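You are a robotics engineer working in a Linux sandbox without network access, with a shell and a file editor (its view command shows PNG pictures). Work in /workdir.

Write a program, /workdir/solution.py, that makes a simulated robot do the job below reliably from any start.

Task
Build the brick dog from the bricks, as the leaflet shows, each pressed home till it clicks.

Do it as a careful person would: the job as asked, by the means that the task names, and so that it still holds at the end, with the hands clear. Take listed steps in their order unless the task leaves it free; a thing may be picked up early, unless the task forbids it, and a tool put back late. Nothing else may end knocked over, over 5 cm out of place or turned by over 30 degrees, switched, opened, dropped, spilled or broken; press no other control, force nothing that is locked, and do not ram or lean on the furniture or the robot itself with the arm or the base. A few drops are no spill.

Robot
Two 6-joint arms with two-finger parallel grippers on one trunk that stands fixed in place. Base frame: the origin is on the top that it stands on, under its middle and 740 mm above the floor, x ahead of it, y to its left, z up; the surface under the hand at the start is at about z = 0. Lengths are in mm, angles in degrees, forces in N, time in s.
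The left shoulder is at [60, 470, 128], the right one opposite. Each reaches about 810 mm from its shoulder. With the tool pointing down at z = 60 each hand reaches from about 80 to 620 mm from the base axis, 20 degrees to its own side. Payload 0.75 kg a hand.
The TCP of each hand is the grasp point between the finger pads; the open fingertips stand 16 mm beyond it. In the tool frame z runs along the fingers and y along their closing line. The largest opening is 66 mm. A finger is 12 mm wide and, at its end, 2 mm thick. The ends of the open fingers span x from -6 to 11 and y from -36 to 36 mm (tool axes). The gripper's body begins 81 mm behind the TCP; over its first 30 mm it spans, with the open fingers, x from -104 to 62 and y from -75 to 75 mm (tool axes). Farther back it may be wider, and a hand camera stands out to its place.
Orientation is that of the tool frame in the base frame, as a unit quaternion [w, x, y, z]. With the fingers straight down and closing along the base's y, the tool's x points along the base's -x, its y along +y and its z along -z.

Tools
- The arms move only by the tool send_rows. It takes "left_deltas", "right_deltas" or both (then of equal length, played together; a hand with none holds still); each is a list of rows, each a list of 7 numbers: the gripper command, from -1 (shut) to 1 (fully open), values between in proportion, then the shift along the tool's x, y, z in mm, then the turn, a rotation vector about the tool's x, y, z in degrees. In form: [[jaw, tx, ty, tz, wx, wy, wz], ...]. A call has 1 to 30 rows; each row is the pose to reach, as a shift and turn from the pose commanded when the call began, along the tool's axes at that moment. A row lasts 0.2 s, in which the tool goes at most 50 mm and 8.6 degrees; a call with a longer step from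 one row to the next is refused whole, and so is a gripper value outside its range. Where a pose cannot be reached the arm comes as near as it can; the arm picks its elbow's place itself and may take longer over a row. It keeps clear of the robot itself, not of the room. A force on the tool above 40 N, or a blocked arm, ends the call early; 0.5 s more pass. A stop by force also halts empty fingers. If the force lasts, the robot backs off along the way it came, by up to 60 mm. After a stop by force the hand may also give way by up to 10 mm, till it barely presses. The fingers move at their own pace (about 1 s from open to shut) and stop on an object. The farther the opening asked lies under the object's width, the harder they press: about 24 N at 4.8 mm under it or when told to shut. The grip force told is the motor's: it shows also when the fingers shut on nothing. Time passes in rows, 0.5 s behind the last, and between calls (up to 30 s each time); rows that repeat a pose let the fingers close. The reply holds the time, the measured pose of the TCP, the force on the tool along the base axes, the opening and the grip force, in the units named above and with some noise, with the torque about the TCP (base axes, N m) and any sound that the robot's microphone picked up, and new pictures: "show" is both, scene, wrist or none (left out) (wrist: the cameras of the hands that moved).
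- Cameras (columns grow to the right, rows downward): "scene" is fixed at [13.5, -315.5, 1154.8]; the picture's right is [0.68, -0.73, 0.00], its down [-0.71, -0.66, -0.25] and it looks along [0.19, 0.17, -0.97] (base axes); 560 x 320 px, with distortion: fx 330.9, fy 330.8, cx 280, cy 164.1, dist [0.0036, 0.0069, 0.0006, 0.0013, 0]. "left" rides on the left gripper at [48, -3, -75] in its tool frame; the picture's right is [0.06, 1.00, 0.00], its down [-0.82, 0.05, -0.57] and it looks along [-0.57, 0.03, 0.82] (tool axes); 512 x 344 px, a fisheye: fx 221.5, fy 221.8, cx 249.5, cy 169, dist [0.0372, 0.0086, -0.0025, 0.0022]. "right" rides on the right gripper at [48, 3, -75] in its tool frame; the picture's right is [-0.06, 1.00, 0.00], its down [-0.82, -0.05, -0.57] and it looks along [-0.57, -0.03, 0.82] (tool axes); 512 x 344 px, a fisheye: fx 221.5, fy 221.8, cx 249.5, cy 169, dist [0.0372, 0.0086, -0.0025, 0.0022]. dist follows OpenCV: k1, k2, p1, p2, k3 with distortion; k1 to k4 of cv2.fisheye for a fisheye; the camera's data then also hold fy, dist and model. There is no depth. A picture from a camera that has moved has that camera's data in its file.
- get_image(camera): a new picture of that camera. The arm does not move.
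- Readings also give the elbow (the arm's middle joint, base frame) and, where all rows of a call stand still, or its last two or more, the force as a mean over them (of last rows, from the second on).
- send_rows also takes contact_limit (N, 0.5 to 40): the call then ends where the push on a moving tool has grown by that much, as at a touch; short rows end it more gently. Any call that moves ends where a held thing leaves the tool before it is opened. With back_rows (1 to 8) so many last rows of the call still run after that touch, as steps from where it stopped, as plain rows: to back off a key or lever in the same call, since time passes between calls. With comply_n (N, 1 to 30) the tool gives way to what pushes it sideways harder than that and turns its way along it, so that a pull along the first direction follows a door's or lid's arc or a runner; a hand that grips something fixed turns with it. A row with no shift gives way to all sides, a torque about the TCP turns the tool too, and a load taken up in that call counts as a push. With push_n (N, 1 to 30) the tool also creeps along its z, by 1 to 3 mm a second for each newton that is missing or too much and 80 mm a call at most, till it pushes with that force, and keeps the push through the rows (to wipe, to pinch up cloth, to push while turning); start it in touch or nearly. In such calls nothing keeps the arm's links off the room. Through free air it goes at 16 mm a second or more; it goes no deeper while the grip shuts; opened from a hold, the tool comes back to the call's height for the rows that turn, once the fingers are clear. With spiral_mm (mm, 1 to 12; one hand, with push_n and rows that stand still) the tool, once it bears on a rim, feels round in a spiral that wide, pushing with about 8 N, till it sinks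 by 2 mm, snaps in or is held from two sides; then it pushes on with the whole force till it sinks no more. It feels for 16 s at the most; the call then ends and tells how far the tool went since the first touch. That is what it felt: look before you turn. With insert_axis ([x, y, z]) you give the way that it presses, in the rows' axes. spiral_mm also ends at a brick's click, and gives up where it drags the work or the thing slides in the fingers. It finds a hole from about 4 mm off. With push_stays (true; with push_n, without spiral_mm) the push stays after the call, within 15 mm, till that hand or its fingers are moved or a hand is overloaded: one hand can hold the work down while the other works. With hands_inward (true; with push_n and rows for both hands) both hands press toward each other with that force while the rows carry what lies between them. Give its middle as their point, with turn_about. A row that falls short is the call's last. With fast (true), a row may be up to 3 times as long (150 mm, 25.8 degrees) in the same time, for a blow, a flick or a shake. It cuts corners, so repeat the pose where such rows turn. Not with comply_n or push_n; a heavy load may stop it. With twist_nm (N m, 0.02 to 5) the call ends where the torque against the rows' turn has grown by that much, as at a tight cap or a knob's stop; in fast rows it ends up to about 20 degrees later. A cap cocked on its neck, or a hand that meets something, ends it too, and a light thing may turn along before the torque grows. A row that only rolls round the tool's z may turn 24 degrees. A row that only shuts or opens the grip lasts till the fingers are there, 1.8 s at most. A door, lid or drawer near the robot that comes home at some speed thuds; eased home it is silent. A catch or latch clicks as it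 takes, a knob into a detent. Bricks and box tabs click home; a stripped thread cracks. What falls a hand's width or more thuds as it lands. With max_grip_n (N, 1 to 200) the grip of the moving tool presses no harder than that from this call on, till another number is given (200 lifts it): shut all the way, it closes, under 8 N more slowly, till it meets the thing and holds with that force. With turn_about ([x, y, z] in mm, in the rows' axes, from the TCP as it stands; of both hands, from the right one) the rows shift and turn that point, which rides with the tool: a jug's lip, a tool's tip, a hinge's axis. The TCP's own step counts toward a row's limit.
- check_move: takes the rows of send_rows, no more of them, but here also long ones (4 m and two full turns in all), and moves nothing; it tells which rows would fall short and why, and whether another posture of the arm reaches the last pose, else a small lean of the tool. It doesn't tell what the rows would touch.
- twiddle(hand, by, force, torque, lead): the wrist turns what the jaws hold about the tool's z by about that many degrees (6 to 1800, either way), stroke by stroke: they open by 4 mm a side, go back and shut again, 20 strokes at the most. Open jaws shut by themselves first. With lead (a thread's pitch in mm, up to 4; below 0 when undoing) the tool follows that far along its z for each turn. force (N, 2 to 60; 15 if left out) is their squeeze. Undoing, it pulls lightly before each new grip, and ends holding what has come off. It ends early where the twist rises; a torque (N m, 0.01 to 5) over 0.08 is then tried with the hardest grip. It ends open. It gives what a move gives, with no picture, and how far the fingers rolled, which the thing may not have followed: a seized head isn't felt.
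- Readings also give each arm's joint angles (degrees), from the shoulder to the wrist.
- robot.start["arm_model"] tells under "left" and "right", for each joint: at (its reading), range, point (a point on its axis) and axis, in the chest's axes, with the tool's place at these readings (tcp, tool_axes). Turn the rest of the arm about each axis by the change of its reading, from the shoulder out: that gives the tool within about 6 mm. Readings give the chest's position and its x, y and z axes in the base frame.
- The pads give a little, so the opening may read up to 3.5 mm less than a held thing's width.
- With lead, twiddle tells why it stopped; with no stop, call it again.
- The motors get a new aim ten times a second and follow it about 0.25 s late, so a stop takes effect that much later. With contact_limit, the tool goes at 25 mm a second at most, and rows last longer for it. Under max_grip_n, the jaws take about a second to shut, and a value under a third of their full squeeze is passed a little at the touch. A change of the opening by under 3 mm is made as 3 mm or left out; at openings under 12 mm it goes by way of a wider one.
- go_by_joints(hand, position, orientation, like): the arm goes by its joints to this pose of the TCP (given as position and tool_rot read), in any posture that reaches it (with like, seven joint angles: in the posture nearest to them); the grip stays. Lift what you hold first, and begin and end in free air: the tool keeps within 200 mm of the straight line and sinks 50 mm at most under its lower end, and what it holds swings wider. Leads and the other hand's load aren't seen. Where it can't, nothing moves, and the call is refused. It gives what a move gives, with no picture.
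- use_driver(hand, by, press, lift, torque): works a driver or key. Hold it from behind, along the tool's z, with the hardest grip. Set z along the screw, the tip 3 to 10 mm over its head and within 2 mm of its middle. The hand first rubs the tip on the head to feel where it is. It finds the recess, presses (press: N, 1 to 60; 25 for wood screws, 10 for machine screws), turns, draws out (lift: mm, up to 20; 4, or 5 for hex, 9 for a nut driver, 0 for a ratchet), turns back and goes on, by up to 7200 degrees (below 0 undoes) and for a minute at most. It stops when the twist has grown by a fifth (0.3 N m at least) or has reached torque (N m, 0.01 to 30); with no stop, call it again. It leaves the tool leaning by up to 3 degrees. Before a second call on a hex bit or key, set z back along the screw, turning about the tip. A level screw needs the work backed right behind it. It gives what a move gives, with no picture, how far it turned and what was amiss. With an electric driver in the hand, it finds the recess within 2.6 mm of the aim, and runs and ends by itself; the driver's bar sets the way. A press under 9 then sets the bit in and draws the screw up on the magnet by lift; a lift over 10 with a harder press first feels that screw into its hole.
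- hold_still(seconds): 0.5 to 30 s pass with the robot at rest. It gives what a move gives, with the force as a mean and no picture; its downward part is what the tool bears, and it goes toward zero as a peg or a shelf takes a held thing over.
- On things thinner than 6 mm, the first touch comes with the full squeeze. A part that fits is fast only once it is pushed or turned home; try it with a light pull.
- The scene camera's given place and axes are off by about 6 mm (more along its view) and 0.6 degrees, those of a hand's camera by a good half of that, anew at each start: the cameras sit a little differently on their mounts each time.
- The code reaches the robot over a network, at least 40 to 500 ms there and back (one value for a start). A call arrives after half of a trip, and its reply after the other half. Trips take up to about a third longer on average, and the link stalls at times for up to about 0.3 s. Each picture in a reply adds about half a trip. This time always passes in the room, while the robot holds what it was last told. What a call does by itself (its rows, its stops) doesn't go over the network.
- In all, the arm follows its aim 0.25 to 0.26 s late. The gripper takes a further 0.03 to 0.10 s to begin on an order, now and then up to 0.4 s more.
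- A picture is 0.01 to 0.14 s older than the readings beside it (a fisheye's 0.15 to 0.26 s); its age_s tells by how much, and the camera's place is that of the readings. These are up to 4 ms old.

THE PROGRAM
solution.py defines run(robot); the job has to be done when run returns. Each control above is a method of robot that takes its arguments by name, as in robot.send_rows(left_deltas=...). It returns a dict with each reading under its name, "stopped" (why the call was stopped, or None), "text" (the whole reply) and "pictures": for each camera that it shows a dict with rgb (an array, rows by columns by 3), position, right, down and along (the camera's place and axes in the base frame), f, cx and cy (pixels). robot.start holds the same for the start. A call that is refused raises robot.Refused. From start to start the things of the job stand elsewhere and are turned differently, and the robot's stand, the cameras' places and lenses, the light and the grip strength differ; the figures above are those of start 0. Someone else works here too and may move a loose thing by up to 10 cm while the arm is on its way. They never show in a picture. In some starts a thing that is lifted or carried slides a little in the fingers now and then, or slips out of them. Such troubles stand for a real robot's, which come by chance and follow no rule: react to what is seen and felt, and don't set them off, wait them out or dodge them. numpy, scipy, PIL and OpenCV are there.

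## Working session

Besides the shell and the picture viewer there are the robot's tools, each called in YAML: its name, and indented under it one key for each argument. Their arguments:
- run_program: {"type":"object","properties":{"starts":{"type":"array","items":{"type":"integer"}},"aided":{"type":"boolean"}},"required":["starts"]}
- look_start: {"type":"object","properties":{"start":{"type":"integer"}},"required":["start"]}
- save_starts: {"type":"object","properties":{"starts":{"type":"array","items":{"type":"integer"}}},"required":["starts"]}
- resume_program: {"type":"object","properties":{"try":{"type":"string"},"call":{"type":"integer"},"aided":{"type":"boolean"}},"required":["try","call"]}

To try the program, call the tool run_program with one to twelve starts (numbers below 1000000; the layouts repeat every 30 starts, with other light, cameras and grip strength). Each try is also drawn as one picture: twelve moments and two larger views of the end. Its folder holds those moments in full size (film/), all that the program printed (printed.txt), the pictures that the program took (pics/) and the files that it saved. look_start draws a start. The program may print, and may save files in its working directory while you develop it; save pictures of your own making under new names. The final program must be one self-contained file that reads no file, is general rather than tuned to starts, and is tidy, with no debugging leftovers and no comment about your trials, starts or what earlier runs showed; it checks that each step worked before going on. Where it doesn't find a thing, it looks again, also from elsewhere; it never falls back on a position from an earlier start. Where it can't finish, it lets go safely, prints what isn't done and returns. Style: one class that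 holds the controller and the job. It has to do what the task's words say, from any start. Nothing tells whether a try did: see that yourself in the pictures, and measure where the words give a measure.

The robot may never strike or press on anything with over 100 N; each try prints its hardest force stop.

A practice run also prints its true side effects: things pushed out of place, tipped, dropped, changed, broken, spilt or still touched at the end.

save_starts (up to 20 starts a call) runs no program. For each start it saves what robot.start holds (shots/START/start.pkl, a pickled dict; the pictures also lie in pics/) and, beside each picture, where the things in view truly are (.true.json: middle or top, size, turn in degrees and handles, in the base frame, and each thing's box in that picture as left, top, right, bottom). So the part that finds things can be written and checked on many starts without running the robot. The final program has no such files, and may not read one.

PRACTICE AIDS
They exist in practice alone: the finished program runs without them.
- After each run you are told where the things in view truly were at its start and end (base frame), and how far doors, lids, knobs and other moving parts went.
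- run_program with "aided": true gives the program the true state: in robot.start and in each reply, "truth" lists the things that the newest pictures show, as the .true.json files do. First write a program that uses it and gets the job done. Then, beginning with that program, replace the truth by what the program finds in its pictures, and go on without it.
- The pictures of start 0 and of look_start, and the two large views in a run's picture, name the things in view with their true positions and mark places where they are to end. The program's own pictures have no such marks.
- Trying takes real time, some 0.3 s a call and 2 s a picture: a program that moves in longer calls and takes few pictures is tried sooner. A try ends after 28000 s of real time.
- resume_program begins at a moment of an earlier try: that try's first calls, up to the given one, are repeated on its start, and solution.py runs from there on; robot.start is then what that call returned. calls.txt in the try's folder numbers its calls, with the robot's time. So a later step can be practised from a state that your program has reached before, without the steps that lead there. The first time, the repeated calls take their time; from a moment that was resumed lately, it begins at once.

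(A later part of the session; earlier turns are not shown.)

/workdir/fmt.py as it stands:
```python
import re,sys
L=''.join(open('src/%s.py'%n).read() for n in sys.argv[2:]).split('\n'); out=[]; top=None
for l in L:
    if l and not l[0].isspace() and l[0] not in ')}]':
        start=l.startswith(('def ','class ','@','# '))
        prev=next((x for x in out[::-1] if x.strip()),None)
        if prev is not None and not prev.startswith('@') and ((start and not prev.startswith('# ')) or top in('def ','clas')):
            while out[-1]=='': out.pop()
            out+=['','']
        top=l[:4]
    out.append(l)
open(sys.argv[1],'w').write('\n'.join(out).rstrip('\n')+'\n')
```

```bash
cd /workdir && ls && cat mk.sh && wc -l src/*.py
```

```text
area.py
bench.py
core.py
cr2.py
crops.py
dbg.py
dd.py
dev.py
dv.py
e.py
e1.py
ed.py
edge.py
explib.py
final.py
fmt.py
fr.py
hb.py
hm.py
hv.py
lv.py
mk.sh
mock.py
pf.py
pics
plot.py
prof.py
rect.py
runs
shots
snap.py
solution.py
src
src_ok029
src_old4
src_old5
src_old6
src_old7
start0
t.py
t1.py
t10.py
t11.py
t12.py
t13.py
t14.py
t15.py
t16.py
t17.py
t18.py
t19.py
t2.py
t20.py
t21.py
t22.py
t3.py
t4.py
t5.py
t6.py
t7.py
t8.py
t9.py
tmp
tools.py
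tr.py
wall.py
z1.py
z2.py
z3.py
z4.py
z5.py
cd /workdir; python fmt.py core.py v0 k0 d0 g0 p0 j0 j1; python fmt.py final.py v0 k0 d0 g0 p0 j0 j1 z0
cat core.py src/dev_tail.py $1 > solution.py; cd tmp; python -c "import sys; sys.path.insert(0,'..'); import solution"
   165 src/c0.py
   228 src/d0.py
   119 src/dev_tail.py
    27 src/e0.py
    29 src/e1.py
   162 src/g0.py
   461 src/j0.py
   615 src/j1.py
    53 src/k0.py
    47 src/p0.py
    26 src/probe_tail.py
    23 src/r1.py
    11 src/r2.py
    38 src/r3.py
    20 src/r4.py
     8 src/r5.py
    38 src/r6.py
   383 src/v0.py
    33 src/x_drop.py
     7 src/x_ears.py
    20 src/x_probe.py
     3 src/z0.py
  2516 total
```

```bash
cd /workdir && sh mk.sh && cat src/j0.py
```

```text
# The soft arms. An arm's errors: six joint offsets, the sag of two joints, and a twist each at the tool and at the base.

ARM_SPREAD = np.array([1.5, 1.5, 1.5, 2, 2, 2.5, 1, 1, 0.7, 0.7, 0.7, 0.2, 0.2, 0.3, 2, 2, 2, 0.4, 0.4, 0.5])
ARM_DRIFT = np.r_[0.03, 0.03, 0.04, 0.06, 0.06, 0.06, np.zeros(8), 0.15, 0.15, 0.15, 0, 0, 0]
SIGHT_NOISE = np.diag(np.array([0.15, 0.15, 0.3, 0.12, 0.12, 0.08]) ** 2)
DITHER = np.array([0.3, 0, 0.8, 0.5, 0.5, 0.5])
STIFFNESS = np.array([4900, 4900, 4900, 2500, 2500, 2500])  # N mm per degree
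DETOUR = 4.0  # what it is worth, in the planner's costs, to save putting a brick down and taking it anew
SMALLEST_AREA = 350  # square mm; a smaller patch that is wholly in view is a shadow or a glint
MOST_ROWS, MOST_SURVEYS, MOST_ATTEMPTS = 22, 8, 30
SURVEY_ROWS = {'left': (110, 340), 'right': (-110, -320, -500)}
SURVEY_VIEWS = ((290, 6), (330, 24), (230, -8), (230, -30))

def bend(chain, q, errors):
    out = q + errors[:6]
    out[1:3] += errors[6:8] * forward(chain, q)[1][2, 1:3] * 180 / np.pi / 400
    return out

def true_tool(chain, q, errors):
    return from_twist(errors[14:]) @ forward(chain, bend(chain, q, errors))[0] @ from_twist(errors[8:14])

def slopes(function, x, step=0.01):
    y = function(x)
    return np.array([(function(x + d) - y) / step for d in np.eye(len(x)) * step]).T

def resting_lead(chain, q, rising=0):
    """How far the command has to lead the joints to bear the arm's weight, and the shoulder's friction going up or down."""
    lever = np.abs(forward(chain, q)[1][2, 1:3]) * 180 / np.pi
    return np.array([0, -0.0022 * lever[0] * (1 + 0.55 * rising), -0.0013 * lever[1], 0, 0, 0])

def joint_path(chain, start, goal, pace):
    motions = [forward(chain, q)[1] @ (goal - start) for q in (start, goal)]
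    gap, twist = (max(np.linalg.norm(motion[part]) for motion in motions) for part in (slice(3), slice(3, 6)))
    count = int(np.ceil(max(gap / pace, twist / min(7.5, pace / 2)) - 1e-3))
    return list(np.linspace(start, goal, count + 1)[1:])

class Setback(Exception):
    """Something that another attempt may put right."""

class Defeat(Exception):
    """Something that further attempts will not put right."""

class BrickDog:
    """The controller and the job."""

    def __init__(self, robot):
        self.robot, self.steps = robot, leaflet_steps()
        self.state, self.cov = np.zeros(0), np.zeros((0, 0))
        self.dog, self.dog_seen, self.loose, self.fallen = None, False, [], None
        self.feet, self.walls, self.surveys = [], [], 0
        self.joints = self.sounds = self.pops = 0
        start = robot.start
        chest = pose(start['chest position'], Rotation.from_matrix(np.array(start['chest axes'], float).T).as_matrix())
        self.arms = [Record(hand=hand, side=side, chain=make_chain(start['arm_model'][hand], chest), jaw=1.0, q=None,
                            held=None, exact=False, parked=False, slots=self.add_state(np.zeros(20), ARM_SPREAD))
                     for hand, side in (('left', 1), ('right', -1))]
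        self.read(start)
        for arm in self.arms:
            view = make_view(start['pictures'][arm.hand])
            arm.mount = inverse(fit_fingers(view, inverse(view.camera) @ arm.reading, arm.width).T)
            arm.command = arm.q.copy()

    # Belief: one Kalman filter holds the errors of both arms and the places of all things.

    def add_state(self, values, spread):
        slots = len(self.state) + np.arange(len(values))
        self.state, self.cov = np.r_[self.state, values], np.pad(self.cov, (0, len(values)))
        self.cov[slots, slots] = np.square(spread)
        return slots

    def listen(self, reply):
        """Takes in a reply's sounds: a click makes a joint, a pop undoes one."""
        heard = ' '.join(re.findall('heard:.*', reply.get('text', '')))
        clicks, pops = heard.count('click'), heard.count('pop')
        self.joints, self.sounds, self.pops = self.joints + clicks - pops, self.sounds + clicks + pops, self.pops + pops
        return reply

    def read(self, reply):
        self.pictures = dict(self.listen(reply).get('pictures') or {})
        for arm in self.arms:
            arm.reading = quaternion_pose(reply[arm.hand + '_position'], reply[arm.hand + '_tool_rot'])
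            arm.width, arm.push = reply[arm.hand + '_grip_width'], reply[arm.hand + '_wrist_force'][2]
            told = np.array(reply[arm.hand + '_joint angles'], float)[JOINTS]
            q = solve_joints(arm.chain, arm.reading, told)
            q = told if q is None or np.abs(q - told).max() > 1 else q
            if arm.q is not None:
                self.cov[arm.slots, arm.slots] += ARM_DRIFT ** 2 * np.linalg.norm(q - arm.q) / 30
            arm.q = q

    def tool(self, arm, q=None):
        return true_tool(arm.chain, arm.q if q is None else q, self.state[arm.slots])

    def place_of(self, thing):
        """The thing's frame on the table."""
        x, y, yaw = self.state[thing.slots]
        return flat(x, y, 0, yaw)

    def pose_of(self, thing):
        """The brick's own frame, which differs from its place only where it lies askew."""
        return self.place_of(thing) @ thing.parts[0][1]

    def set_place(self, thing, place, spread=15.0):
        self.state[thing.slots] = [*place[:2, 3], heading(place)]
        self.cov[thing.slots], self.cov[:, thing.slots] = 0, 0
        self.cov[thing.slots, thing.slots] = spread ** 2

    def set_askew(self, thing, T):
        self.set_place(thing, pose(apply(T, mass_centre(thing.kind))), 1.0)
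        thing.askew, thing.parts = True, [(shape(thing.kind), inverse(self.place_of(thing)) @ T)]

    def new_thing(self, kind, place):
        thing = Record(kind=kind, parts=[(shape(kind), UPRIGHT)], slots=self.add_state(np.zeros(3), 1), askew=False,
                       known=False, fresh=False, noticed=False, votes={}, misfits={}, detail=0.0, looks=0, banned=set())
        self.set_place(thing, place)
        return thing

    def forget(self, thing):
        self.loose = [other for other in self.loose if other is not thing]

    def gap_to(self, thing, point):
        return np.linalg.norm(self.state[thing.slots[:2]] - point[:2])

    def prediction(self, arm, thing):
        """Where the camera should see the thing, and how that depends on the belief."""
        def seen(x):
            return inverse(true_tool(arm.chain, arm.q, x[:20]) @ arm.mount) @ flat(x[20], x[21], 0, x[22])
        slots = np.r_[arm.slots, thing.slots]
        T = seen(self.state[slots])
        A = slopes(lambda x: to_twist(inverse(T) @ seen(x)), self.state[slots])
        return Record(T=T, A=A, slots=slots, S=A @ self.cov[np.ix_(slots, slots)] @ A.T)

    def update(self, arm, view, thing, fit):
        """Takes in a fitted pose. One far from the belief means that the thing was moved."""
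        if thing.askew:
            self.set_askew(thing, view.camera @ fit.T @ thing.parts[0][1])
            return True
        before = self.state.copy(), self.cov.copy()
        for _ in range(2):
            expected = self.prediction(arm, thing)
            S = expected.S + 2 * np.linalg.inv(fit.H) + SIGHT_NOISE
            surprise = to_twist(inverse(expected.T) @ fit.free)
            if surprise @ np.linalg.solve(S, surprise) < 36:
                gain = self.cov[:, expected.slots] @ expected.A.T @ np.linalg.inv(S)
                self.state += gain @ surprise
                self.cov -= gain @ S @ gain.T
                view.camera = self.tool(arm) @ arm.mount
                thing.seen = view.camera @ fit.T
                return True
            self.set_place(thing, view.camera @ fit.T)
        self.state, self.cov = before
        return False

    # Seeing

    def look(self, arm):
        picture = self.pictures.pop(arm.hand, None) or self.listen(self.robot.get_image(camera=arm.hand))['pictures'][arm.hand]
        return make_view(picture, self.tool(arm) @ arm.mount)

    def covers(self, arm, T, thing=None):
        """What may hide a thing whose pose in the camera's frame is T, in the thing's frame."""
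        tool = inverse(T) @ inverse(arm.mount)
        covers = finger_covers(tool, arm.width)
        if arm.held and arm.held is not thing:
            covers.append((shape(arm.held.kind), tool @ arm.grip))
        if self.dog and self.dog is not thing:
            dog = tool @ inverse(self.tool(arm)) @ self.place_of(self.dog)
            covers += [(s, dog @ place) for s, place in self.dog.parts[1:]]
        return covers

    def measure(self, arm, view, thing, T, slack=None):
        """Fits the thing from the pose T in the camera's frame; with slack (mm), also from where its colours lie."""
        upright = np.sqrt(np.diag(self.prediction(arm, thing).S)[2:5]) + [0.7, 0.4, 0.4] + 1.5 * thing.askew
        starts = [T]
        if slack is not None:
            starts.append(fit_borders(view, T, thing.parts, self.covers(arm, T, thing), (slack, slack, *upright, slack)).T)
        fits = [fit_edges(view, start, thing.parts, self.covers(arm, start, thing), (5, 5, *upright, 5)) for start in starts]
        return max(fits, key=lambda fit: fit.match)

    def sight(self, arm, view, thing, looseness=0.1):
        """Finds a known thing near its believed place."""
        self.cov[thing.slots, thing.slots] += looseness ** 2
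        expected = self.prediction(arm, thing)
        fit = self.measure(arm, view, thing, expected.T, 4 + 2 * np.sqrt(expected.S[0, 0] + expected.S[1, 1]))
        least = 40 if thing is not self.dog else 150 if fit.match > 0.5 else 300
        return fit.match > 0.35 and fit.count > least and self.update(arm, view, thing, fit)

    def check_grip(self, arm, view):
        """Measures how the brick sits in the fingers. It can slide and turn only between the pads."""
        if arm.width < arm.held.width - 6:
            self.lose(arm)
            raise Setback('the brick has left the fingers')
        s = shape(arm.held.kind)
        centre = pose(apply(arm.grip, UP * s.height / 2))
        parts = [(s, inverse(centre) @ arm.grip)]

        def fit_from(x, z, tilt, give):
            guess = centre @ pose((x, 0, z), turn(y=tilt))
            spread = (4 * give, 1, 4 * give, 1, 6 * give, 4 if s.form == 'round' else 1)
            T = inverse(arm.mount) @ guess
            return fit_edges(view, T, parts, self.covers(arm, T, arm.held), spread)
        best = fit_from(0, 0, 0, 0.3)
        for wanted, margin, tilts in ((arm.held.match - 0.05, 0.025, (0, -12, 12)), (0.37, 0.1, range(-84, 85, 14))):
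            if best.match < wanted:
                fits = [fit_from(x, z, tilt, 1) for x, z, tilt in product((0, -4, 4), (0, -3, 4), tilts)]
                other = max(fits, key=lambda fit: fit.match * (fit.count > 0.6 * best.count))
                best = other if other.match > best.match + margin else best
        arm.grip, arm.held.match = arm.mount @ best.T @ parts[0][1], best.match
        return best

    def hidden(self, arm, view, parts=()):
        """The pixels behind the fingers, the held brick and the given parts of the dog."""
        tool = self.tool(arm)
        hulls = [apply(tool, hull) for hull in finger_hulls(arm.width)]
        if arm.held:
            hulls.append(apply(tool @ arm.grip, hull_points(arm.held.kind)))
        return shadow_mask(view, hulls + [apply(self.place_of(self.dog) @ place, hull_points(s.kind)) for s, place in parts])

    def spot_dog(self, arm, view, looseness=0.1):
        if self.dog and is_below(view, self.place_of(self.dog)[:3, 3]) and self.sight(arm, view, self.dog, looseness):
            return True
        guess = plate_guess(view, self.hidden(arm, view))
        if guess is None or guess.share < 0.3 or not is_below(view, np.array([guess.x, guess.y])):
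            return False
        dog = self.dog or self.new_thing('base', flat(guess.x, guess.y, 0, guess.yaw))
        known = self.state[dog.slots[2]]
        yaw = known + wrap(guess.yaw - known, 180)
        fits = [self.measure(arm, view, dog, inverse(view.camera) @ flat(guess.x, guess.y, 0, yaw + half), 15)
                for half in (0, 180)[:len(dog.parts)]]
        fit = max(fits, key=lambda fit: fit.match)
        if fit.match > 0.35 and fit.count > 600 and self.update(arm, view, dog, fit):
            self.dog = dog
            return True
        return False

    def foot(self):
        """The leaflet's foot as x and the span of y, once a survey has found it."""
        feet = np.array(self.feet)
        return (feet[:, 0].min(), feet[:, 1].min(), feet[:, 2].max()) if self.feet else None

    def scan(self, arm):
        """Takes a picture and brings the list of loose bricks up to date."""
        view = self.look(arm)
        self.dog_seen |= self.spot_dog(arm, view)
        view.arm, view.hidden = arm, self.hidden(arm, view, self.dog.parts if self.dog else ())
        for thing in self.loose:
            thing.fresh = thing.noticed = False
        for blob in sorted(blobs(view, view.hidden, self.foot()), key=lambda blob: blob.cut):
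            self.note_blob(arm, view, blob)
        self.loose = [thing for thing in self.loose if thing.fresh or thing.askew or not self.is_gone(view, thing)]
        return view

    def is_gone(self, view, thing):
        place = self.place_of(thing)
        others = [body for other in self.loose if other is not thing and (other.fresh or other.known > thing.known)
                  for body in self.solids_of(other)]
        if distances(others + self.fixtures()[1:], apply(place, UP[None] * 6)).min() < (0 if thing.known else 11):
            return True
        uv = project(view, apply(inverse(view.camera) @ place, box_surface([(-8, 8), (-8, 8), (6, 6)], 4)))
        in_view = sample(view.usable * (view.hidden == 0).astype(np.uint8), uv, cv2.INTER_NEAREST).all()
        if thing.noticed or not in_view or not is_below(view, place[:3, 3]):
            return False
        return sample(view.colour[CHANNEL['wood']], uv).mean() > 0.8

    def may_be_brick(self, view, centre):
        near = min(np.linalg.norm((centre - arm.chain.shoulder)[:2]) for arm in self.arms)
        return is_below(view, centre) and centre[0] > -70 and centre[1] > -790 and near < 760 and distances(self.fixtures(), centre[None]).min() > 3

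    def note_blob(self, arm, view, blob):
        centre, whole = blob.point, blob.cut < 0.05
        if not self.may_be_brick(view, centre) or (whole and blob.area < SMALLEST_AREA):
            return
        thing = min((t for t in self.loose if family(t.kind) == blob.colours and not (whole and t.fresh)),
                    key=lambda t: self.gap_to(t, centre), default=None)
        if thing is None or self.gap_to(thing, centre) > (28 if whole and thing.known and not thing.askew else 45):
            thing = self.new_thing(next(k for k in KINDS if KINDS[k][0] in blob.colours and KINDS[k][1] < 4), pose(centre))
            self.loose.append(thing)
        thing.noticed = True
        if not whole or thing.askew:
            return
        upright = np.sqrt(np.diag(self.prediction(arm, thing).S)[2:5]) + [1, 0.5, 0.5]
        guesses = identify(view, blob, self.covers(arm, inverse(view.camera)), (5, 5, *upright, 5))
        thing.detail = max(thing.detail, blob.detail)
        thing.misfits = {kind: min(misfit, thing.misfits.get(kind, np.inf)) for kind, misfit in blob.misfits.items()}
        for kind in {g.kind for g in guesses}:
            lag = guesses[0].score - max(g.score for g in guesses if g.kind == kind)
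            thing.votes[kind] = thing.votes.get(kind, 0) + blob.detail ** 4 * np.exp(-2 * lag)
        best = next((g for g in guesses if g.kind == max(thing.votes, key=thing.votes.get)), None)
        if best is None:
            return
        offset = self.state[thing.slots[2]] - heading(best.place)
        place = best.place @ flat(0, 0, 0, offset - wrap(offset, symmetry(best.kind)))
        if not thing.known or thing.kind != best.kind:
            thing.kind, thing.parts, thing.known = best.kind, [(shape(best.kind), UPRIGHT)], True
            self.set_place(thing, place)
        fit = self.measure(arm, view, thing, inverse(view.camera) @ place)
        thing.fresh = fit.count > 0 and self.update(arm, view, thing, fit)

    # Room to move

    def fixtures(self):
        """The table, the camera's pole, the arms' bases, the walls and the leaflet."""
        solids = [TABLE, solid(UPRIGHT, (POLE, POLE), 2000, POLE), solid(UPRIGHT, (48, 48), 50, 48)]
        for arm in self.arms:
            solids += [solid(flat(*arm.chain.shoulder[:2], 0, yaw), (100, 41), 15) for yaw in (0, 45, 90, 135)]
            solids += [solid(flat(*arm.chain.shoulder[:2], 0, 0), (r, r), top, r) for r, top in ((66, 70), (52, 170))]
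        return solids + self.walls + [leaflet_solid(*foot) for foot in self.feet]

    def solids_of(self, thing):
        return [body for s, part in thing.parts for body in part_solids(s, self.place_of(thing) @ part)]

    def obstacles(self, skip=None, later=()):
        """Everything that the hand has to stay clear of, with the given steps already built."""
        things = [thing for thing in self.loose if thing is not skip and thing.detail > 0] + [self.dog] * bool(self.dog)
        solids = [body for thing in things for body in self.solids_of(thing)]
        solids += [body for step in later for body in part_solids(shape(step.kind), self.place_of(self.dog) @ step.site)]
        return solids + self.fixtures()

    def joints_for(self, arm, target, seed=None):
        """Joints that truly bring the hand to a pose, or None if it is too far or the camera's pole is in the arm's way."""
        errors = self.state[arm.slots]
        target = inverse(from_twist(errors[14:])) @ target @ inverse(from_twist(errors[8:14]))
        span = apply(target, -WRIST * UP) - arm.chain.shoulder
        links = arm.chain.shoulder[:2] + np.linspace(0, 1, 25)[:, None] * span[:2]
        if np.linalg.norm(span) > STRETCH or np.linalg.norm(links, axis=1).min() < POLE + 48:
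            return None
        bent = solve_joints(arm.chain, target, seed)
        if bent is None:
            return None
        q = bent - errors[:6]
        q += bent - bend(arm.chain, q, errors)
        return q if (q > arm.chain.limits[:, 0] + 2.5).all() and (q < arm.chain.limits[:, 1] - 2.5).all() else None

    def allowed(self, arm, target, heights=(0,)):
        """Near its own base, asks whether the arm may go to a pose and so far above it, with a little to spare."""
        inward = (arm.chain.shoulder - target[:3, 3]) * [1, 1, 0]
        for height in heights if np.linalg.norm(inward) < 215 else ():
            q = self.joints_for(arm, pose(3 * unit(inward)) @ over(arm.chain.shoulder, target, height))
            if q is None:
                return False
            row = to_twist(inverse(forward(arm.chain, arm.command)[0]) @ forward(arm.chain, q)[0])
            reply = self.listen(self.robot.check_move(**{arm.hand + '_deltas': [[arm.jaw, *row.tolist()]]}))
            if 'no clear posture' in reply['text']:
                return False
        return True

    def reach(self, arm, target, seed=None, pivot=None):
        """Joints for the target, leaning about the pivot as far as the arm's length makes it necessary."""
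        pivot = target[:3, 3] if pivot is None else pivot
        outward = unit((pivot - arm.chain.shoulder) * [1, 1, 0])
        for lean in range(0, 46, 3):
            q = self.joints_for(arm, turned_about(target, pivot, turn(*np.cross(outward, UP) * lean)), seed)
            if q is not None:
                return q
        raise Setback('a pose is out of reach')

    # Moving

    def play(self, arm, path, show=False):
        """Sends joint poses as rows. Returns False if the call was cut short."""
        for first in range(0, len(path), MOST_ROWS):
            part = path[first:first + MOST_ROWS]
            back = inverse(forward(arm.chain, arm.command)[0])
            rows = [[arm.jaw, *to_twist(back @ forward(arm.chain, q)[0]).tolist()] for q in part]
            pictures = 'wrist' if show and first + MOST_ROWS >= len(path) else 'none'
            reply = self.robot.send_rows(**{arm.hand + '_deltas': rows}, show=pictures)
            self.read(reply)
            arm.command, arm.parked = part[-1].copy(), False
            if reply['stopped'] or 'out of reach' in reply['text']:
                arm.command, arm.exact = arm.q.copy(), False
                if arm.held and 'left the tool' in reply['text']:
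                    self.lose(arm)
                    raise Setback('the brick has slipped out of the fingers')
                return False
        return True

    def synchronise(self, arm):
        """After a stop the commanded pose is known only roughly; a move by joints sets it anew."""
        q = arm.q + resting_lead(arm.chain, arm.q)
        T = forward(arm.chain, q)[0]
        x, y, z, w = Rotation.from_matrix(T[:3, :3]).as_quat().tolist()
        self.read(self.robot.go_by_joints(hand=arm.hand, position=T[:3, 3].tolist(), orientation=[w, x, y, z],
                                          like=np.insert(q, 2, 0).tolist()))
        arm.command, arm.exact = q, True

    def has_strayed(self, arm, q):
        """Near its force limit the robot may take the measured pose for its command, and doesn't always say so."""
        gap = pose_gap(forward(arm.chain, q)[0], arm.reading)
        strayed = np.linalg.norm(gap[:3]) > 20 or np.linalg.norm(gap[3:]) > 3.5
        if strayed:
            arm.command, arm.exact = arm.q + resting_lead(arm.chain, arm.q), False
        return strayed

    def follow(self, arm, waypoints, pace=35.0, show=False):
        path = [arm.command]
        for last, q in zip([arm.q] + waypoints, waypoints):
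            path += joint_path(arm.chain, path[-1], q + resting_lead(arm.chain, q, np.sign(last[1] - q[1])), pace)
        arm.lead = resting_lead(arm.chain, waypoints[-1], -1)
        if not self.play(arm, path[1:] + path[-1:], show):
            raise Setback('a move was stopped')
        if arm.exact and self.has_strayed(arm, waypoints[-1]):
            raise Setback('the arm is not where it was sent')

    def load_points(self, arm):
        points = hand_points(max(arm.width, (arm.jaw + 1) * OPENING / 2))
        return np.vstack([points, apply(arm.grip, brick_points(arm.held.kind))]) if arm.held else points

    def via(self, arm, q, height, nearest=0, farthest=999, ahead=-999):
        """The pose of q, raised to a height, drawn ahead of the pole and to a distance from the shoulder, if that can be."""
        T = self.tool(arm, q)
        point = np.maximum(T[:3, 3], (ahead, -999, height))
        out = (point - arm.chain.shoulder) * [1, 1, 0]
        point += unit(out) * (np.clip(np.linalg.norm(out), nearest, farthest) - np.linalg.norm(out))
        try:
            return self.reach(arm, pose(point, T[:3, :3]), q)
        except Setback:
            return q

    def route(self, arm, goal):
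        """The lowest way to the goal with room to spare, so that whatever slips falls only a little."""
        def room(q):
            return rooms(solids, self.tool(arm, q), points)

        def shortfalls(waypoints, wanted):
            path = [q for a, b in zip(waypoints, waypoints[1:]) for q in joint_path(arm.chain, a, b, 25)] + waypoints[-1:]
            least = np.min([room(q) for q in path], 0)
            return (wanted - least).max(), (np.minimum(wanted, 3) - least).max()
        solids, points, best = self.obstacles(), self.load_points(arm), None
        at_ends = [np.minimum(room(q) - 2, 20) for q in (arm.q, goal)]
        on_high = np.minimum(np.min([room(self.via(arm, q, 200)) for q in (arm.q, goal)], 0) - 2, 20)
        for height in (65, 90, 120, 150, 180, 210, 240):
            up, back = ([q] + [self.via(arm, q, h) for h in (height / 2 + 10, height)] for q in (arm.q, goal))
            ends = shortfalls(up, at_ends[0]), shortfalls(back, at_ends[1])
            for bounds in ((200,), (230, 420), (230, 520, 170), (280, 320)):
                across = [up[-1]] + [self.via(arm, q, height, *bounds) for q in (arm.q, goal)] + [back[-1]]
                short, danger = np.max([*ends, shortfalls(across, on_high)], 0)
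                if best is None or short + 3 * max(danger, 0) < best.cost - 1:
                    best = Record(cost=short + 3 * max(danger, 0), danger=danger, waypoints=up[1:] + across[1:3] + back[::-1])
                if best.cost <= 1:
                    return best.waypoints
        if best.danger > 5:
            raise Setback('there is no free way')
        return best.waypoints

    def travel(self, arm, goal, show=True):
        for other in self.arms:
            if other is not arm:
                self.park(other)
        self.go(arm, goal, show)

    def go(self, arm, goal, show=False):
        self.follow(arm, self.route(arm, goal), 28.0 if arm.held else 40.0, show and arm.exact)
        if not arm.exact:
            self.synchronise(arm)
            self.follow(arm, [goal], show=show)

    def park(self, arm):
        if not arm.parked:
            self.go(arm, self.reach(arm, down(280, 450 * arm.side, 230, 0)))
            arm.parked = True
```

```bash
cd /workdir && sed -n 1,330p src/j1.py
```

```text
    # Searching

    def survey(self):
        """Looks over the whole table with both hands."""
        views, self.surveys = [], self.surveys + 1
        if self.surveys > MOST_SURVEYS:
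            raise Defeat('a piece is nowhere to be seen')
        for arm in self.arms[::-1]:
            for row, y in enumerate(SURVEY_ROWS[arm.hand]):
                for x, pitch in SURVEY_VIEWS[::-1 if row % 2 else 1]:
                    self.travel(arm, self.reach(arm, down(x, y, 230, 0) @ pose(rotation=turn(y=-pitch))))
                    views.append((self.scan(arm), arm.q))
        for view, q in views:
            view.camera = self.tool(view.arm, q) @ view.arm.mount
        self.feet = [foot for view, _ in views for foot in sheet_feet(view, view.hidden)]
        self.walls = wall_solids(*table_corner([view for view, _ in views]))
        self.loose = [t for t in self.loose if t.askew or distances(self.fixtures(), apply(self.place_of(t), UP[None] * 6)).min() > 0]

    def look_at(self, centre, heights, twist=0, arms=None):
        """Takes a hand over a point and scans from there. Returns the view, or None if no hand gets there."""
        solids = self.obstacles()
        arms = arms or sorted(self.arms, key=lambda arm: np.linalg.norm(centre - arm.chain.shoulder))
        for arm, height, offset in product(arms, heights, (0, 45, -45, 90, -90, 135, -135, 180)):
            bearing = np.degrees(np.arctan2(*(centre - arm.chain.shoulder)[1::-1]))
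            try:
                q = self.reach(arm, down(*centre[:2], height, bearing + offset + twist) @ pose((-10, 0, 0)), pivot=centre)
                if clearance(solids, self.tool(arm, q), self.load_points(arm)) > 12 and self.allowed(arm, self.tool(arm, q)):
                    self.travel(arm, q)
                    return self.scan(arm)
            except Setback:
                self.withdraw(arm)
        return None

    def find(self, kind):
        """Loose bricks of a kind. Looks closer, and then everywhere again, as long as there is none."""
        def promise(thing):
            spare = sum(other.known and other.kind == thing.kind for other in self.loose) > needed.count(thing.kind)
            doubt = thing.known * (3 if spare else -3 * thing.detail ** 2) - 2.5 * thing.looks
            return doubt - thing.misfits.get(kind, 5 if thing.misfits else 3.5) - self.gap_to(thing, middle) / 300
        needed, middle = [step.kind for step in self.steps[len(self.dog.parts) - 1:]], self.place_of(self.dog)[:3, 3]
        for least in (-6, -9):
            for _ in range(25):
                found = [thing for thing in self.loose if thing.known and thing.kind == kind]
                if found:
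                    return found
                doubtful = max((thing for thing in self.loose if family(thing.kind) == family(kind)), key=promise, default=None)
                if doubtful is None or promise(doubtful) < least:
                    break
                doubtful.looks += 1
                self.look_at(self.place_of(doubtful)[:3, 3], (105, 140, 180, 230), 100 * (doubtful.looks - 1))
            if least == -6:
                self.survey()
        self.note_fall(kind, middle, [])
        raise Setback('the %s stands nowhere on the table' % kind)

    def find_dog(self, arms=None):
        self.dog_seen = False
        for twist in (0, 120, 240) if self.dog else ():
            if not self.dog_seen:
                self.look_at(self.place_of(self.dog)[:3, 3], (230, 260), twist, arms)
        if not self.dog_seen:
            self.survey()
        if not self.dog_seen:
            raise Setback('the plate is not to be found')

    def note_fall(self, kind, point, others=None):
        """Notes that a brick lies somewhere near a point, and which things are not it."""
        others = [thing for thing in self.loose if thing.known] if others is None else others
        self.fallen = Record(kind=kind, point=point * [1, 1, 0], others=others, ruled_out=[])

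    def lose(self, arm):
        self.note_fall(arm.held.kind, self.tool(arm)[:3, 3])
        arm.held = None

    def spot_fallen(self, view, near, radius):
        """Guesses for the fallen brick among the patches of its colour that nothing else accounts for."""
        kind, dog, guesses = self.fallen.kind, self.place_of(self.dog), []
        others = [thing for thing in self.loose if any(thing is other for other in self.fallen.others)]
        hulls = [apply(self.pose_of(thing), hull_points(thing.kind)) for thing in others]
        view.covered = cv2.dilate(self.hidden(view.arm, view, self.dog.parts[1:]) | shadow_mask(view, hulls), np.ones((5, 5)))
        view.covers = self.covers(view.arm, inverse(view.camera))
        view.covers += [(shape(thing.kind), self.pose_of(thing)) for thing in others if self.gap_to(thing, near) < 100]
        props = self.fixtures()[1:] + [body for thing in others + [self.dog] for body in self.solids_of(thing)]
        for blob in blobs(view, view.covered, self.foot(), [family(kind)]):
            centre = blob.point
            if (blob.area < 150 or blob.cut > 0.6 or blob.shares[shape(kind).colour] < 0.12 or not self.may_be_brick(view, centre)
                    or np.linalg.norm((centre - near)[:2]) > radius):
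                continue
            levels = {0.0} | {place[2, 3] + s.height + STUD_HEIGHT for s, place in self.dog.parts if distances(
                part_solids(s, dog @ place), on_level(view, blob.centre, place[2, 3] + s.height + 10)).min() < 18}
            may_lean = len(levels) > 1 or distances(props, centre[None]).min() < shape(kind).half.max() + 8
            rival = max((g.fit.match for g in identify(view, blob, view.covers, (5, 5, 2, 1, 1, 5)) if g.kind != kind), default=0)
            guesses += [g for g in fallen_guesses(view, blob, kind, sorted(levels), may_lean) if g.fit.match > rival - 0.03]
        return guesses

    def confirm(self, guess):
        """Looks at a guess from close by and from three sides. Returns the pose that all the pictures bear out, if any."""
        middle, views, guesses = middle_of(guess), [], [guess]
        for twist in (0, 120, 240):
            view = self.look_at(middle, middle[2] + np.array([85, 115, 150, 190]), twist)
            if view:
                views.append(view)
                guesses += self.spot_fallen(view, middle, 50)
        best = max(guesses, key=lambda other: agreement(views, other))
        return best if agreement(views, best) > 2.4 and best.match > 0.38 else None

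    def hunt(self):
        """Finds the brick that fell, however it has come to lie: from high up first, and then from close by."""
        point, ruled_out = self.fallen.point, self.fallen.ruled_out
        spots = [np.array([x, y, 0.0]) for x in (130, 290, 450, 600) for y in range(-540, 400, 180)]
        for count, spot in enumerate([point] * 3 + sorted(spots, key=lambda spot: np.linalg.norm(spot - point))):
            view = self.look_at(spot, (170, 200, 230, 260), 120 * count * (count < 3))
            guesses = self.spot_fallen(view, spot, 300) if view else []
            for guess in sorted(guesses, key=lambda g: np.linalg.norm(middle_of(g) - point) / 100 - g.score):
                if guess.fit.match > 0.33 and all(np.linalg.norm((middle_of(guess) - p)[:2]) > 25 for p in ruled_out):
                    found = self.confirm(guess)
                    if found:
                        return self.adopt(found)
                    ruled_out.append(middle_of(guess))
        raise Defeat('the %s is nowhere to be seen' % self.fallen.kind)

    def adopt(self, guess):
        """Enters the fallen brick as found, on the table or wherever it lies."""
        others, self.fallen, step = self.fallen.others, None, self.steps[len(self.dog.parts) - 1]
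        self.loose = [thing for thing in self.loose if any(thing is other for other in others)
                      or family(thing.kind) != family(guess.kind) or self.gap_to(thing, middle_of(guess)) > 30]
        site = self.place_of(self.dog) @ step.site
        gaps = [inverse(site @ flat(0, 0, 0, yaw)) @ guess.place for yaw in range(0, 360, symmetry(step.kind))]
        if guess.kind == step.kind and any(lying_of(step.kind, site, gap).aside < 1.5 and abs(gap[2, 3]) < 4 for gap in gaps):
            self.dog.parts.append((shape(step.kind), step.site))
            return
        thing = self.new_thing(guess.kind, guess.place)
        thing.known, thing.detail, thing.votes, thing.others = True, 1.0, {guess.kind: 10.0}, others
        if guess.place[2, 2] < 0.997 or guess.place[2, 3] > 5:
            self.set_askew(thing, guess.place)
        self.loose.append(thing)

    # Planning

    def strain(self, arm, tool, width, solids):
        """How awkward it is to come down to a pose of the hand; infinite if it can't be done."""
        high = self.joints_for(arm, raised(tool, 27))
        q = None if high is None else self.joints_for(arm, tool, high)
        room = -1 if q is None else clearance(solids, raised(tool, 2), hand_points(width + 8))
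        if room < 0.5:
            return np.inf
        stretch = np.linalg.norm(apply(tool, -WRIST * UP) - arm.chain.shoulder)
        return max(0, 4.5 - room) + (max(0, stretch - 560) / 22) ** 2 + (max(0, 230 - stretch) / 40) ** 2 + (abs(q[5]) / 165) ** 4

    def best_site(self, arm, step, held, width, solids):
        """The step's site, turned by the piece's symmetry to suit the hand's pose in the piece's frame."""
        sites = [step.site @ flat(0, 0, 0, yaw) for yaw in range(0, 360, symmetry(step.kind))]
        options = [(self.strain(arm, self.place_of(self.dog) @ site @ held, width, solids), site) for site in sites]
        return min(options, key=lambda option: option[0])

    def is_approachable(self, arm, tool, solids):
        high = over(arm.chain.shoulder, tool, 80)
        return clearance(solids, high, hand_points(OPENING)) > 0 and self.allowed(arm, tool, (0, 30, 55, 80))

    def best_pick(self, thing, solids, step=None, limit=np.inf, place=None):
        """The easiest grasp of a brick, or of it at another place; with a step, one that also sets it there."""
        best, banned = None, thing.banned if place is None else set()
        place = self.pose_of(thing) if place is None else place
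        for way, arm in product(grasps(thing.kind) if place[2, 2] > 0.8 else righting_grasps(thing.kind, tuple(place[2, :3])), self.arms):
            if way.cost >= limit or (step and not way.level) or (arm.hand, way.key) in banned:
                continue
            cost = way.cost + 20 * (place @ way.tool)[2, 1] ** 2 + self.strain(arm, place @ way.tool, way.span, solids)
            if step and cost < limit:
                cost += self.best_site(arm, step, way.held, way.width, solids)[0]
            if cost < limit and not self.is_approachable(arm, place @ way.tool, solids):
                banned.add((arm.hand, way.key))
            elif cost < limit:
                best, limit = Record(thing=thing, arm=arm, way=way, cost=cost), cost
        return best

    def easiest(self, step, solids):
        """What the step costs with the best of all grasps."""
        best = np.inf
        for way, arm in product(grasps(step.kind), self.arms):
            if way.level and way.cost < best:
                best = min(best, way.cost + self.best_site(arm, step, way.held, way.width, solids)[0])
        return best

    def allowance(self, step, solids):
        """What the step may cost before it is better to put the brick down and take it anew."""
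        return self.easiest(step, solids) + DETOUR * (1 + step.relays)

    def plan_pick(self, things, step=None):
        for goal in (step, None) if step else (None,):
            limit = self.allowance(goal, self.obstacles()) if goal else np.inf
            plans = [self.best_pick(thing, self.obstacles(thing), goal, limit) for thing in things]
            if any(plans):
                return min(filter(None, plans), key=lambda plan: plan.cost)
        for thing in things:
            thing.banned = set()
        self.look_at(self.place_of(things[0])[:3, 3], (140, 180, 230), 50 * things[0].looks)
        things[0].looks += 1
        raise Setback('there is no way to grasp the %s' % things[0].kind)

    def free_place(self, arm, step, lie):
        """A place on the table where this arm can put its brick and one arm can take it on to its step."""
        thing, now = arm.held, self.obstacles()
        then = self.obstacles(later=self.steps[len(self.dog.parts) - 1:step.number])
        limit, best = self.allowance(step, then), None
        spots = np.array([(x, y, 5.0) for x in range(90, 440, 20) for y in range(-480, 180, 20)])
        spans = np.array([np.linalg.norm((spots - other.chain.shoulder)[:, :2], axis=1) for other in self.arms])
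        site = apply(self.place_of(self.dog), step.site[:3, 3])
        builder = min(self.arms, key=lambda other: np.linalg.norm(site - other.chain.shoulder))
        far = spans[[other is arm or other is builder for other in self.arms]].max(0)
        room = np.minimum(distances([s for s in then if s is not TABLE], spots).min(0), 70 if lie is UPRIGHT else 100)
        worth = room - np.maximum(far - 480, 0) * 0.4 - np.linalg.norm(spots - self.tool(arm)[:3, 3], axis=1) * 0.03
        worth -= 1000 * ((room < 30) | (spans.min(0) < 235) | (np.linalg.norm(spots, axis=1) < 130))
        for rank, k in enumerate(np.argsort(-worth)[:80]):
            for yaw in range(0, 360, 30):
                place, bound = flat(*spots[k, :2], 0, yaw), best.cost if best else np.inf
                points = apply(place @ lie, brick_points(thing.kind))
                if (k, yaw) in thing.banned or distances([s for s in now if s is not TABLE], points).min() < 14:
                    continue
                cost = self.strain(arm, place @ lie @ inverse(arm.grip), thing.width, now)
                if cost < bound and lie is UPRIGHT and limit < np.inf:
                    plan = self.best_pick(thing, then, step, min(bound - cost, limit), place)
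                    cost += plan.cost if plan else limit + 10
                if cost < bound:
                    best = Record(place=place, cost=cost, key=(k, yaw))
            if best and best.cost < limit - DETOUR + 1.5 + 0.5 * rank:
                break
        if best is None:
            raise Setback('there is no free place on the table')
        thing.banned.add(best.key)
        return best.place

    # Fine moves

    def shake_in(self, arm, target, show=False):
        """Comes to rest at a pose. The joints stick, so they are shaken less and less, and their lead is learnt."""
        goal = self.reach(arm, target, arm.q)
        path = joint_path(arm.chain, arm.command, goal + arm.lead, 6)
        if not self.play(arm, path + [goal + arm.lead + (-1) ** k * (1 - k / 10) * DITHER for k in range(11)], show):
            raise Setback('a move was stopped')
        arm.lead += 0.6 * (goal - arm.q)
        return pose_gap(target, self.tool(arm))

    def settle(self, arm, target, tolerance, tries=4):
        return any((np.abs(self.shake_in(arm, target)[:3]) < tolerance).all() for _ in range(tries))

    def set_jaw(self, arm, width):
        arm.jaw = float(np.clip(2 * width / OPENING - 1, -1, 1))
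        self.play(arm, [arm.command] * 2)

    def roomy_opening(self, tool, width, solids):
        room = {extra: clearance(solids, raised(tool, 3), hand_points(width + extra)) for extra in (8, 11, 14, 17)}
        return width + max(room, key=lambda extra: min(room[extra], extra / 2))

    def lift(self, arm, height, show=False, first=25 * UP):
        """Raises the hand, beginning with the shift given."""
        poses = pose(first) @ self.tool(arm), over(arm.chain.shoulder, pose(first * [1, 1, 0]) @ self.tool(arm), height)
        self.follow(arm, [self.reach(arm, T, arm.q) for T in poses], 9, show)

    def withdraw(self, arm):
        """Gets the hand up into free air after something went wrong."""
        if arm.held and arm.width < arm.held.width - 6:
            self.lose(arm)
        here, higher = (clearance(self.obstacles(), raised(self.tool(arm), z), self.load_points(arm)) for z in (0, 40))
        if self.tool(arm)[2, 3] < 220 and (here < min(15, higher - 2) or not arm.exact):
            self.lift(arm, 40)
        if not arm.held:
            arm.jaw = 1.0

    def press(self, arm, above, first, most, gently=False):
        """Pushes straight down on a brick that stands so far above its seat, harder step by step, then eases off.
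        Ends at a sound, where something gives way, or at a force: the first until the studs are in, then the most."""
        start, sounds, force = self.tool(arm), self.sounds, 0
        for _ in range(20):
            force = max(force, arm.push)
            depth = start[2, 3] - self.tool(arm)[2, 3]
            goal = self.joints_for(arm, raised(start, -depth), arm.q)
            limit = most if above - depth < 3.4 else first
            if self.sounds > sounds or goal is None or depth > above + (0.6 if gently else 2) or arm.push > limit:
                break
            torque = -forward(arm.chain, arm.q)[1][2] * 180 / np.pi * (2.5 if gently else 5)
            if not self.play(arm, [arm.command + torque / STIFFNESS + 0.5 * (goal - arm.q)]):
                break
        pressed = arm.q
        self.play(arm, joint_path(arm.chain, arm.command, pressed + resting_lead(arm.chain, pressed), 8) or [arm.command])
        arm.exact &= not self.has_strayed(arm, pressed) and max(force, arm.push) < 35
        return force

    def touch_down(self, arm, target, beside):
        """Lands on a pose: all joints but the shoulder are shaken to their last angles just above it, coming from
        beside it, until they are right; then the shoulder alone lowers the hand."""
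        goal, start = (self.joints_for(arm, T, arm.q) for T in (target, beside))
        if goal is None or start is None:
            raise Setback('the site is out of reach')
        J = forward(arm.chain, goal)[1]
        rise = np.eye(6)[1] / J[2, 1]
        lead = resting_lead(arm.chain, goal, -1)
        for count in range(8):
            path = [goal + 4 * rise + lead + (1 - k / 10) * ((-1) ** k * DITHER + start - goal) for k in range(11)]
            if not self.play(arm, joint_path(arm.chain, arm.command, path[0], 4)[:-1] + path):
                raise Setback('a move was stopped')
            height = J[2] @ (arm.q - goal)
            miss = arm.q - goal - height * rise
            if np.linalg.norm(J[:2] @ miss) < 0.45 + 0.04 * count:
                break
            lead -= miss * [1, 0, 1, 1, 1, 1] / (count + 1.5)
        self.play(arm, list(np.linspace(arm.command, arm.command - height * rise + [0, 0.35, 0, 0, 0, 0], 6)[1:]), show=True)

    # Handling

    def approach(self, plan):
        """Brings the hand over the brick in two looks. Returns whether the brick is still where the plan had it."""
        arm, thing, kind = plan.arm, plan.thing, plan.thing.kind
        for height in (80, 50):
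            before = self.pose_of(thing)
            self.travel(arm, self.reach(arm, over(arm.chain.shoulder, before @ plan.way.tool, height), pivot=before[:3, 3]))
            view = self.scan(arm)
            if not any(thing is other for other in self.loose) or thing.kind != kind:
                return False
            if not thing.fresh and not self.sight(arm, view, thing, 2.0):
                self.doubt(thing)
                return False
            if np.abs(to_twist(inverse(before) @ self.pose_of(thing))).max() > 12:
                return False
        return True

    def doubt(self, thing):
        thing.known, thing.votes = False, {}
        if thing.askew:
            self.forget(thing)
            self.note_fall(thing.kind, self.place_of(thing)[:3, 3], thing.others)
```

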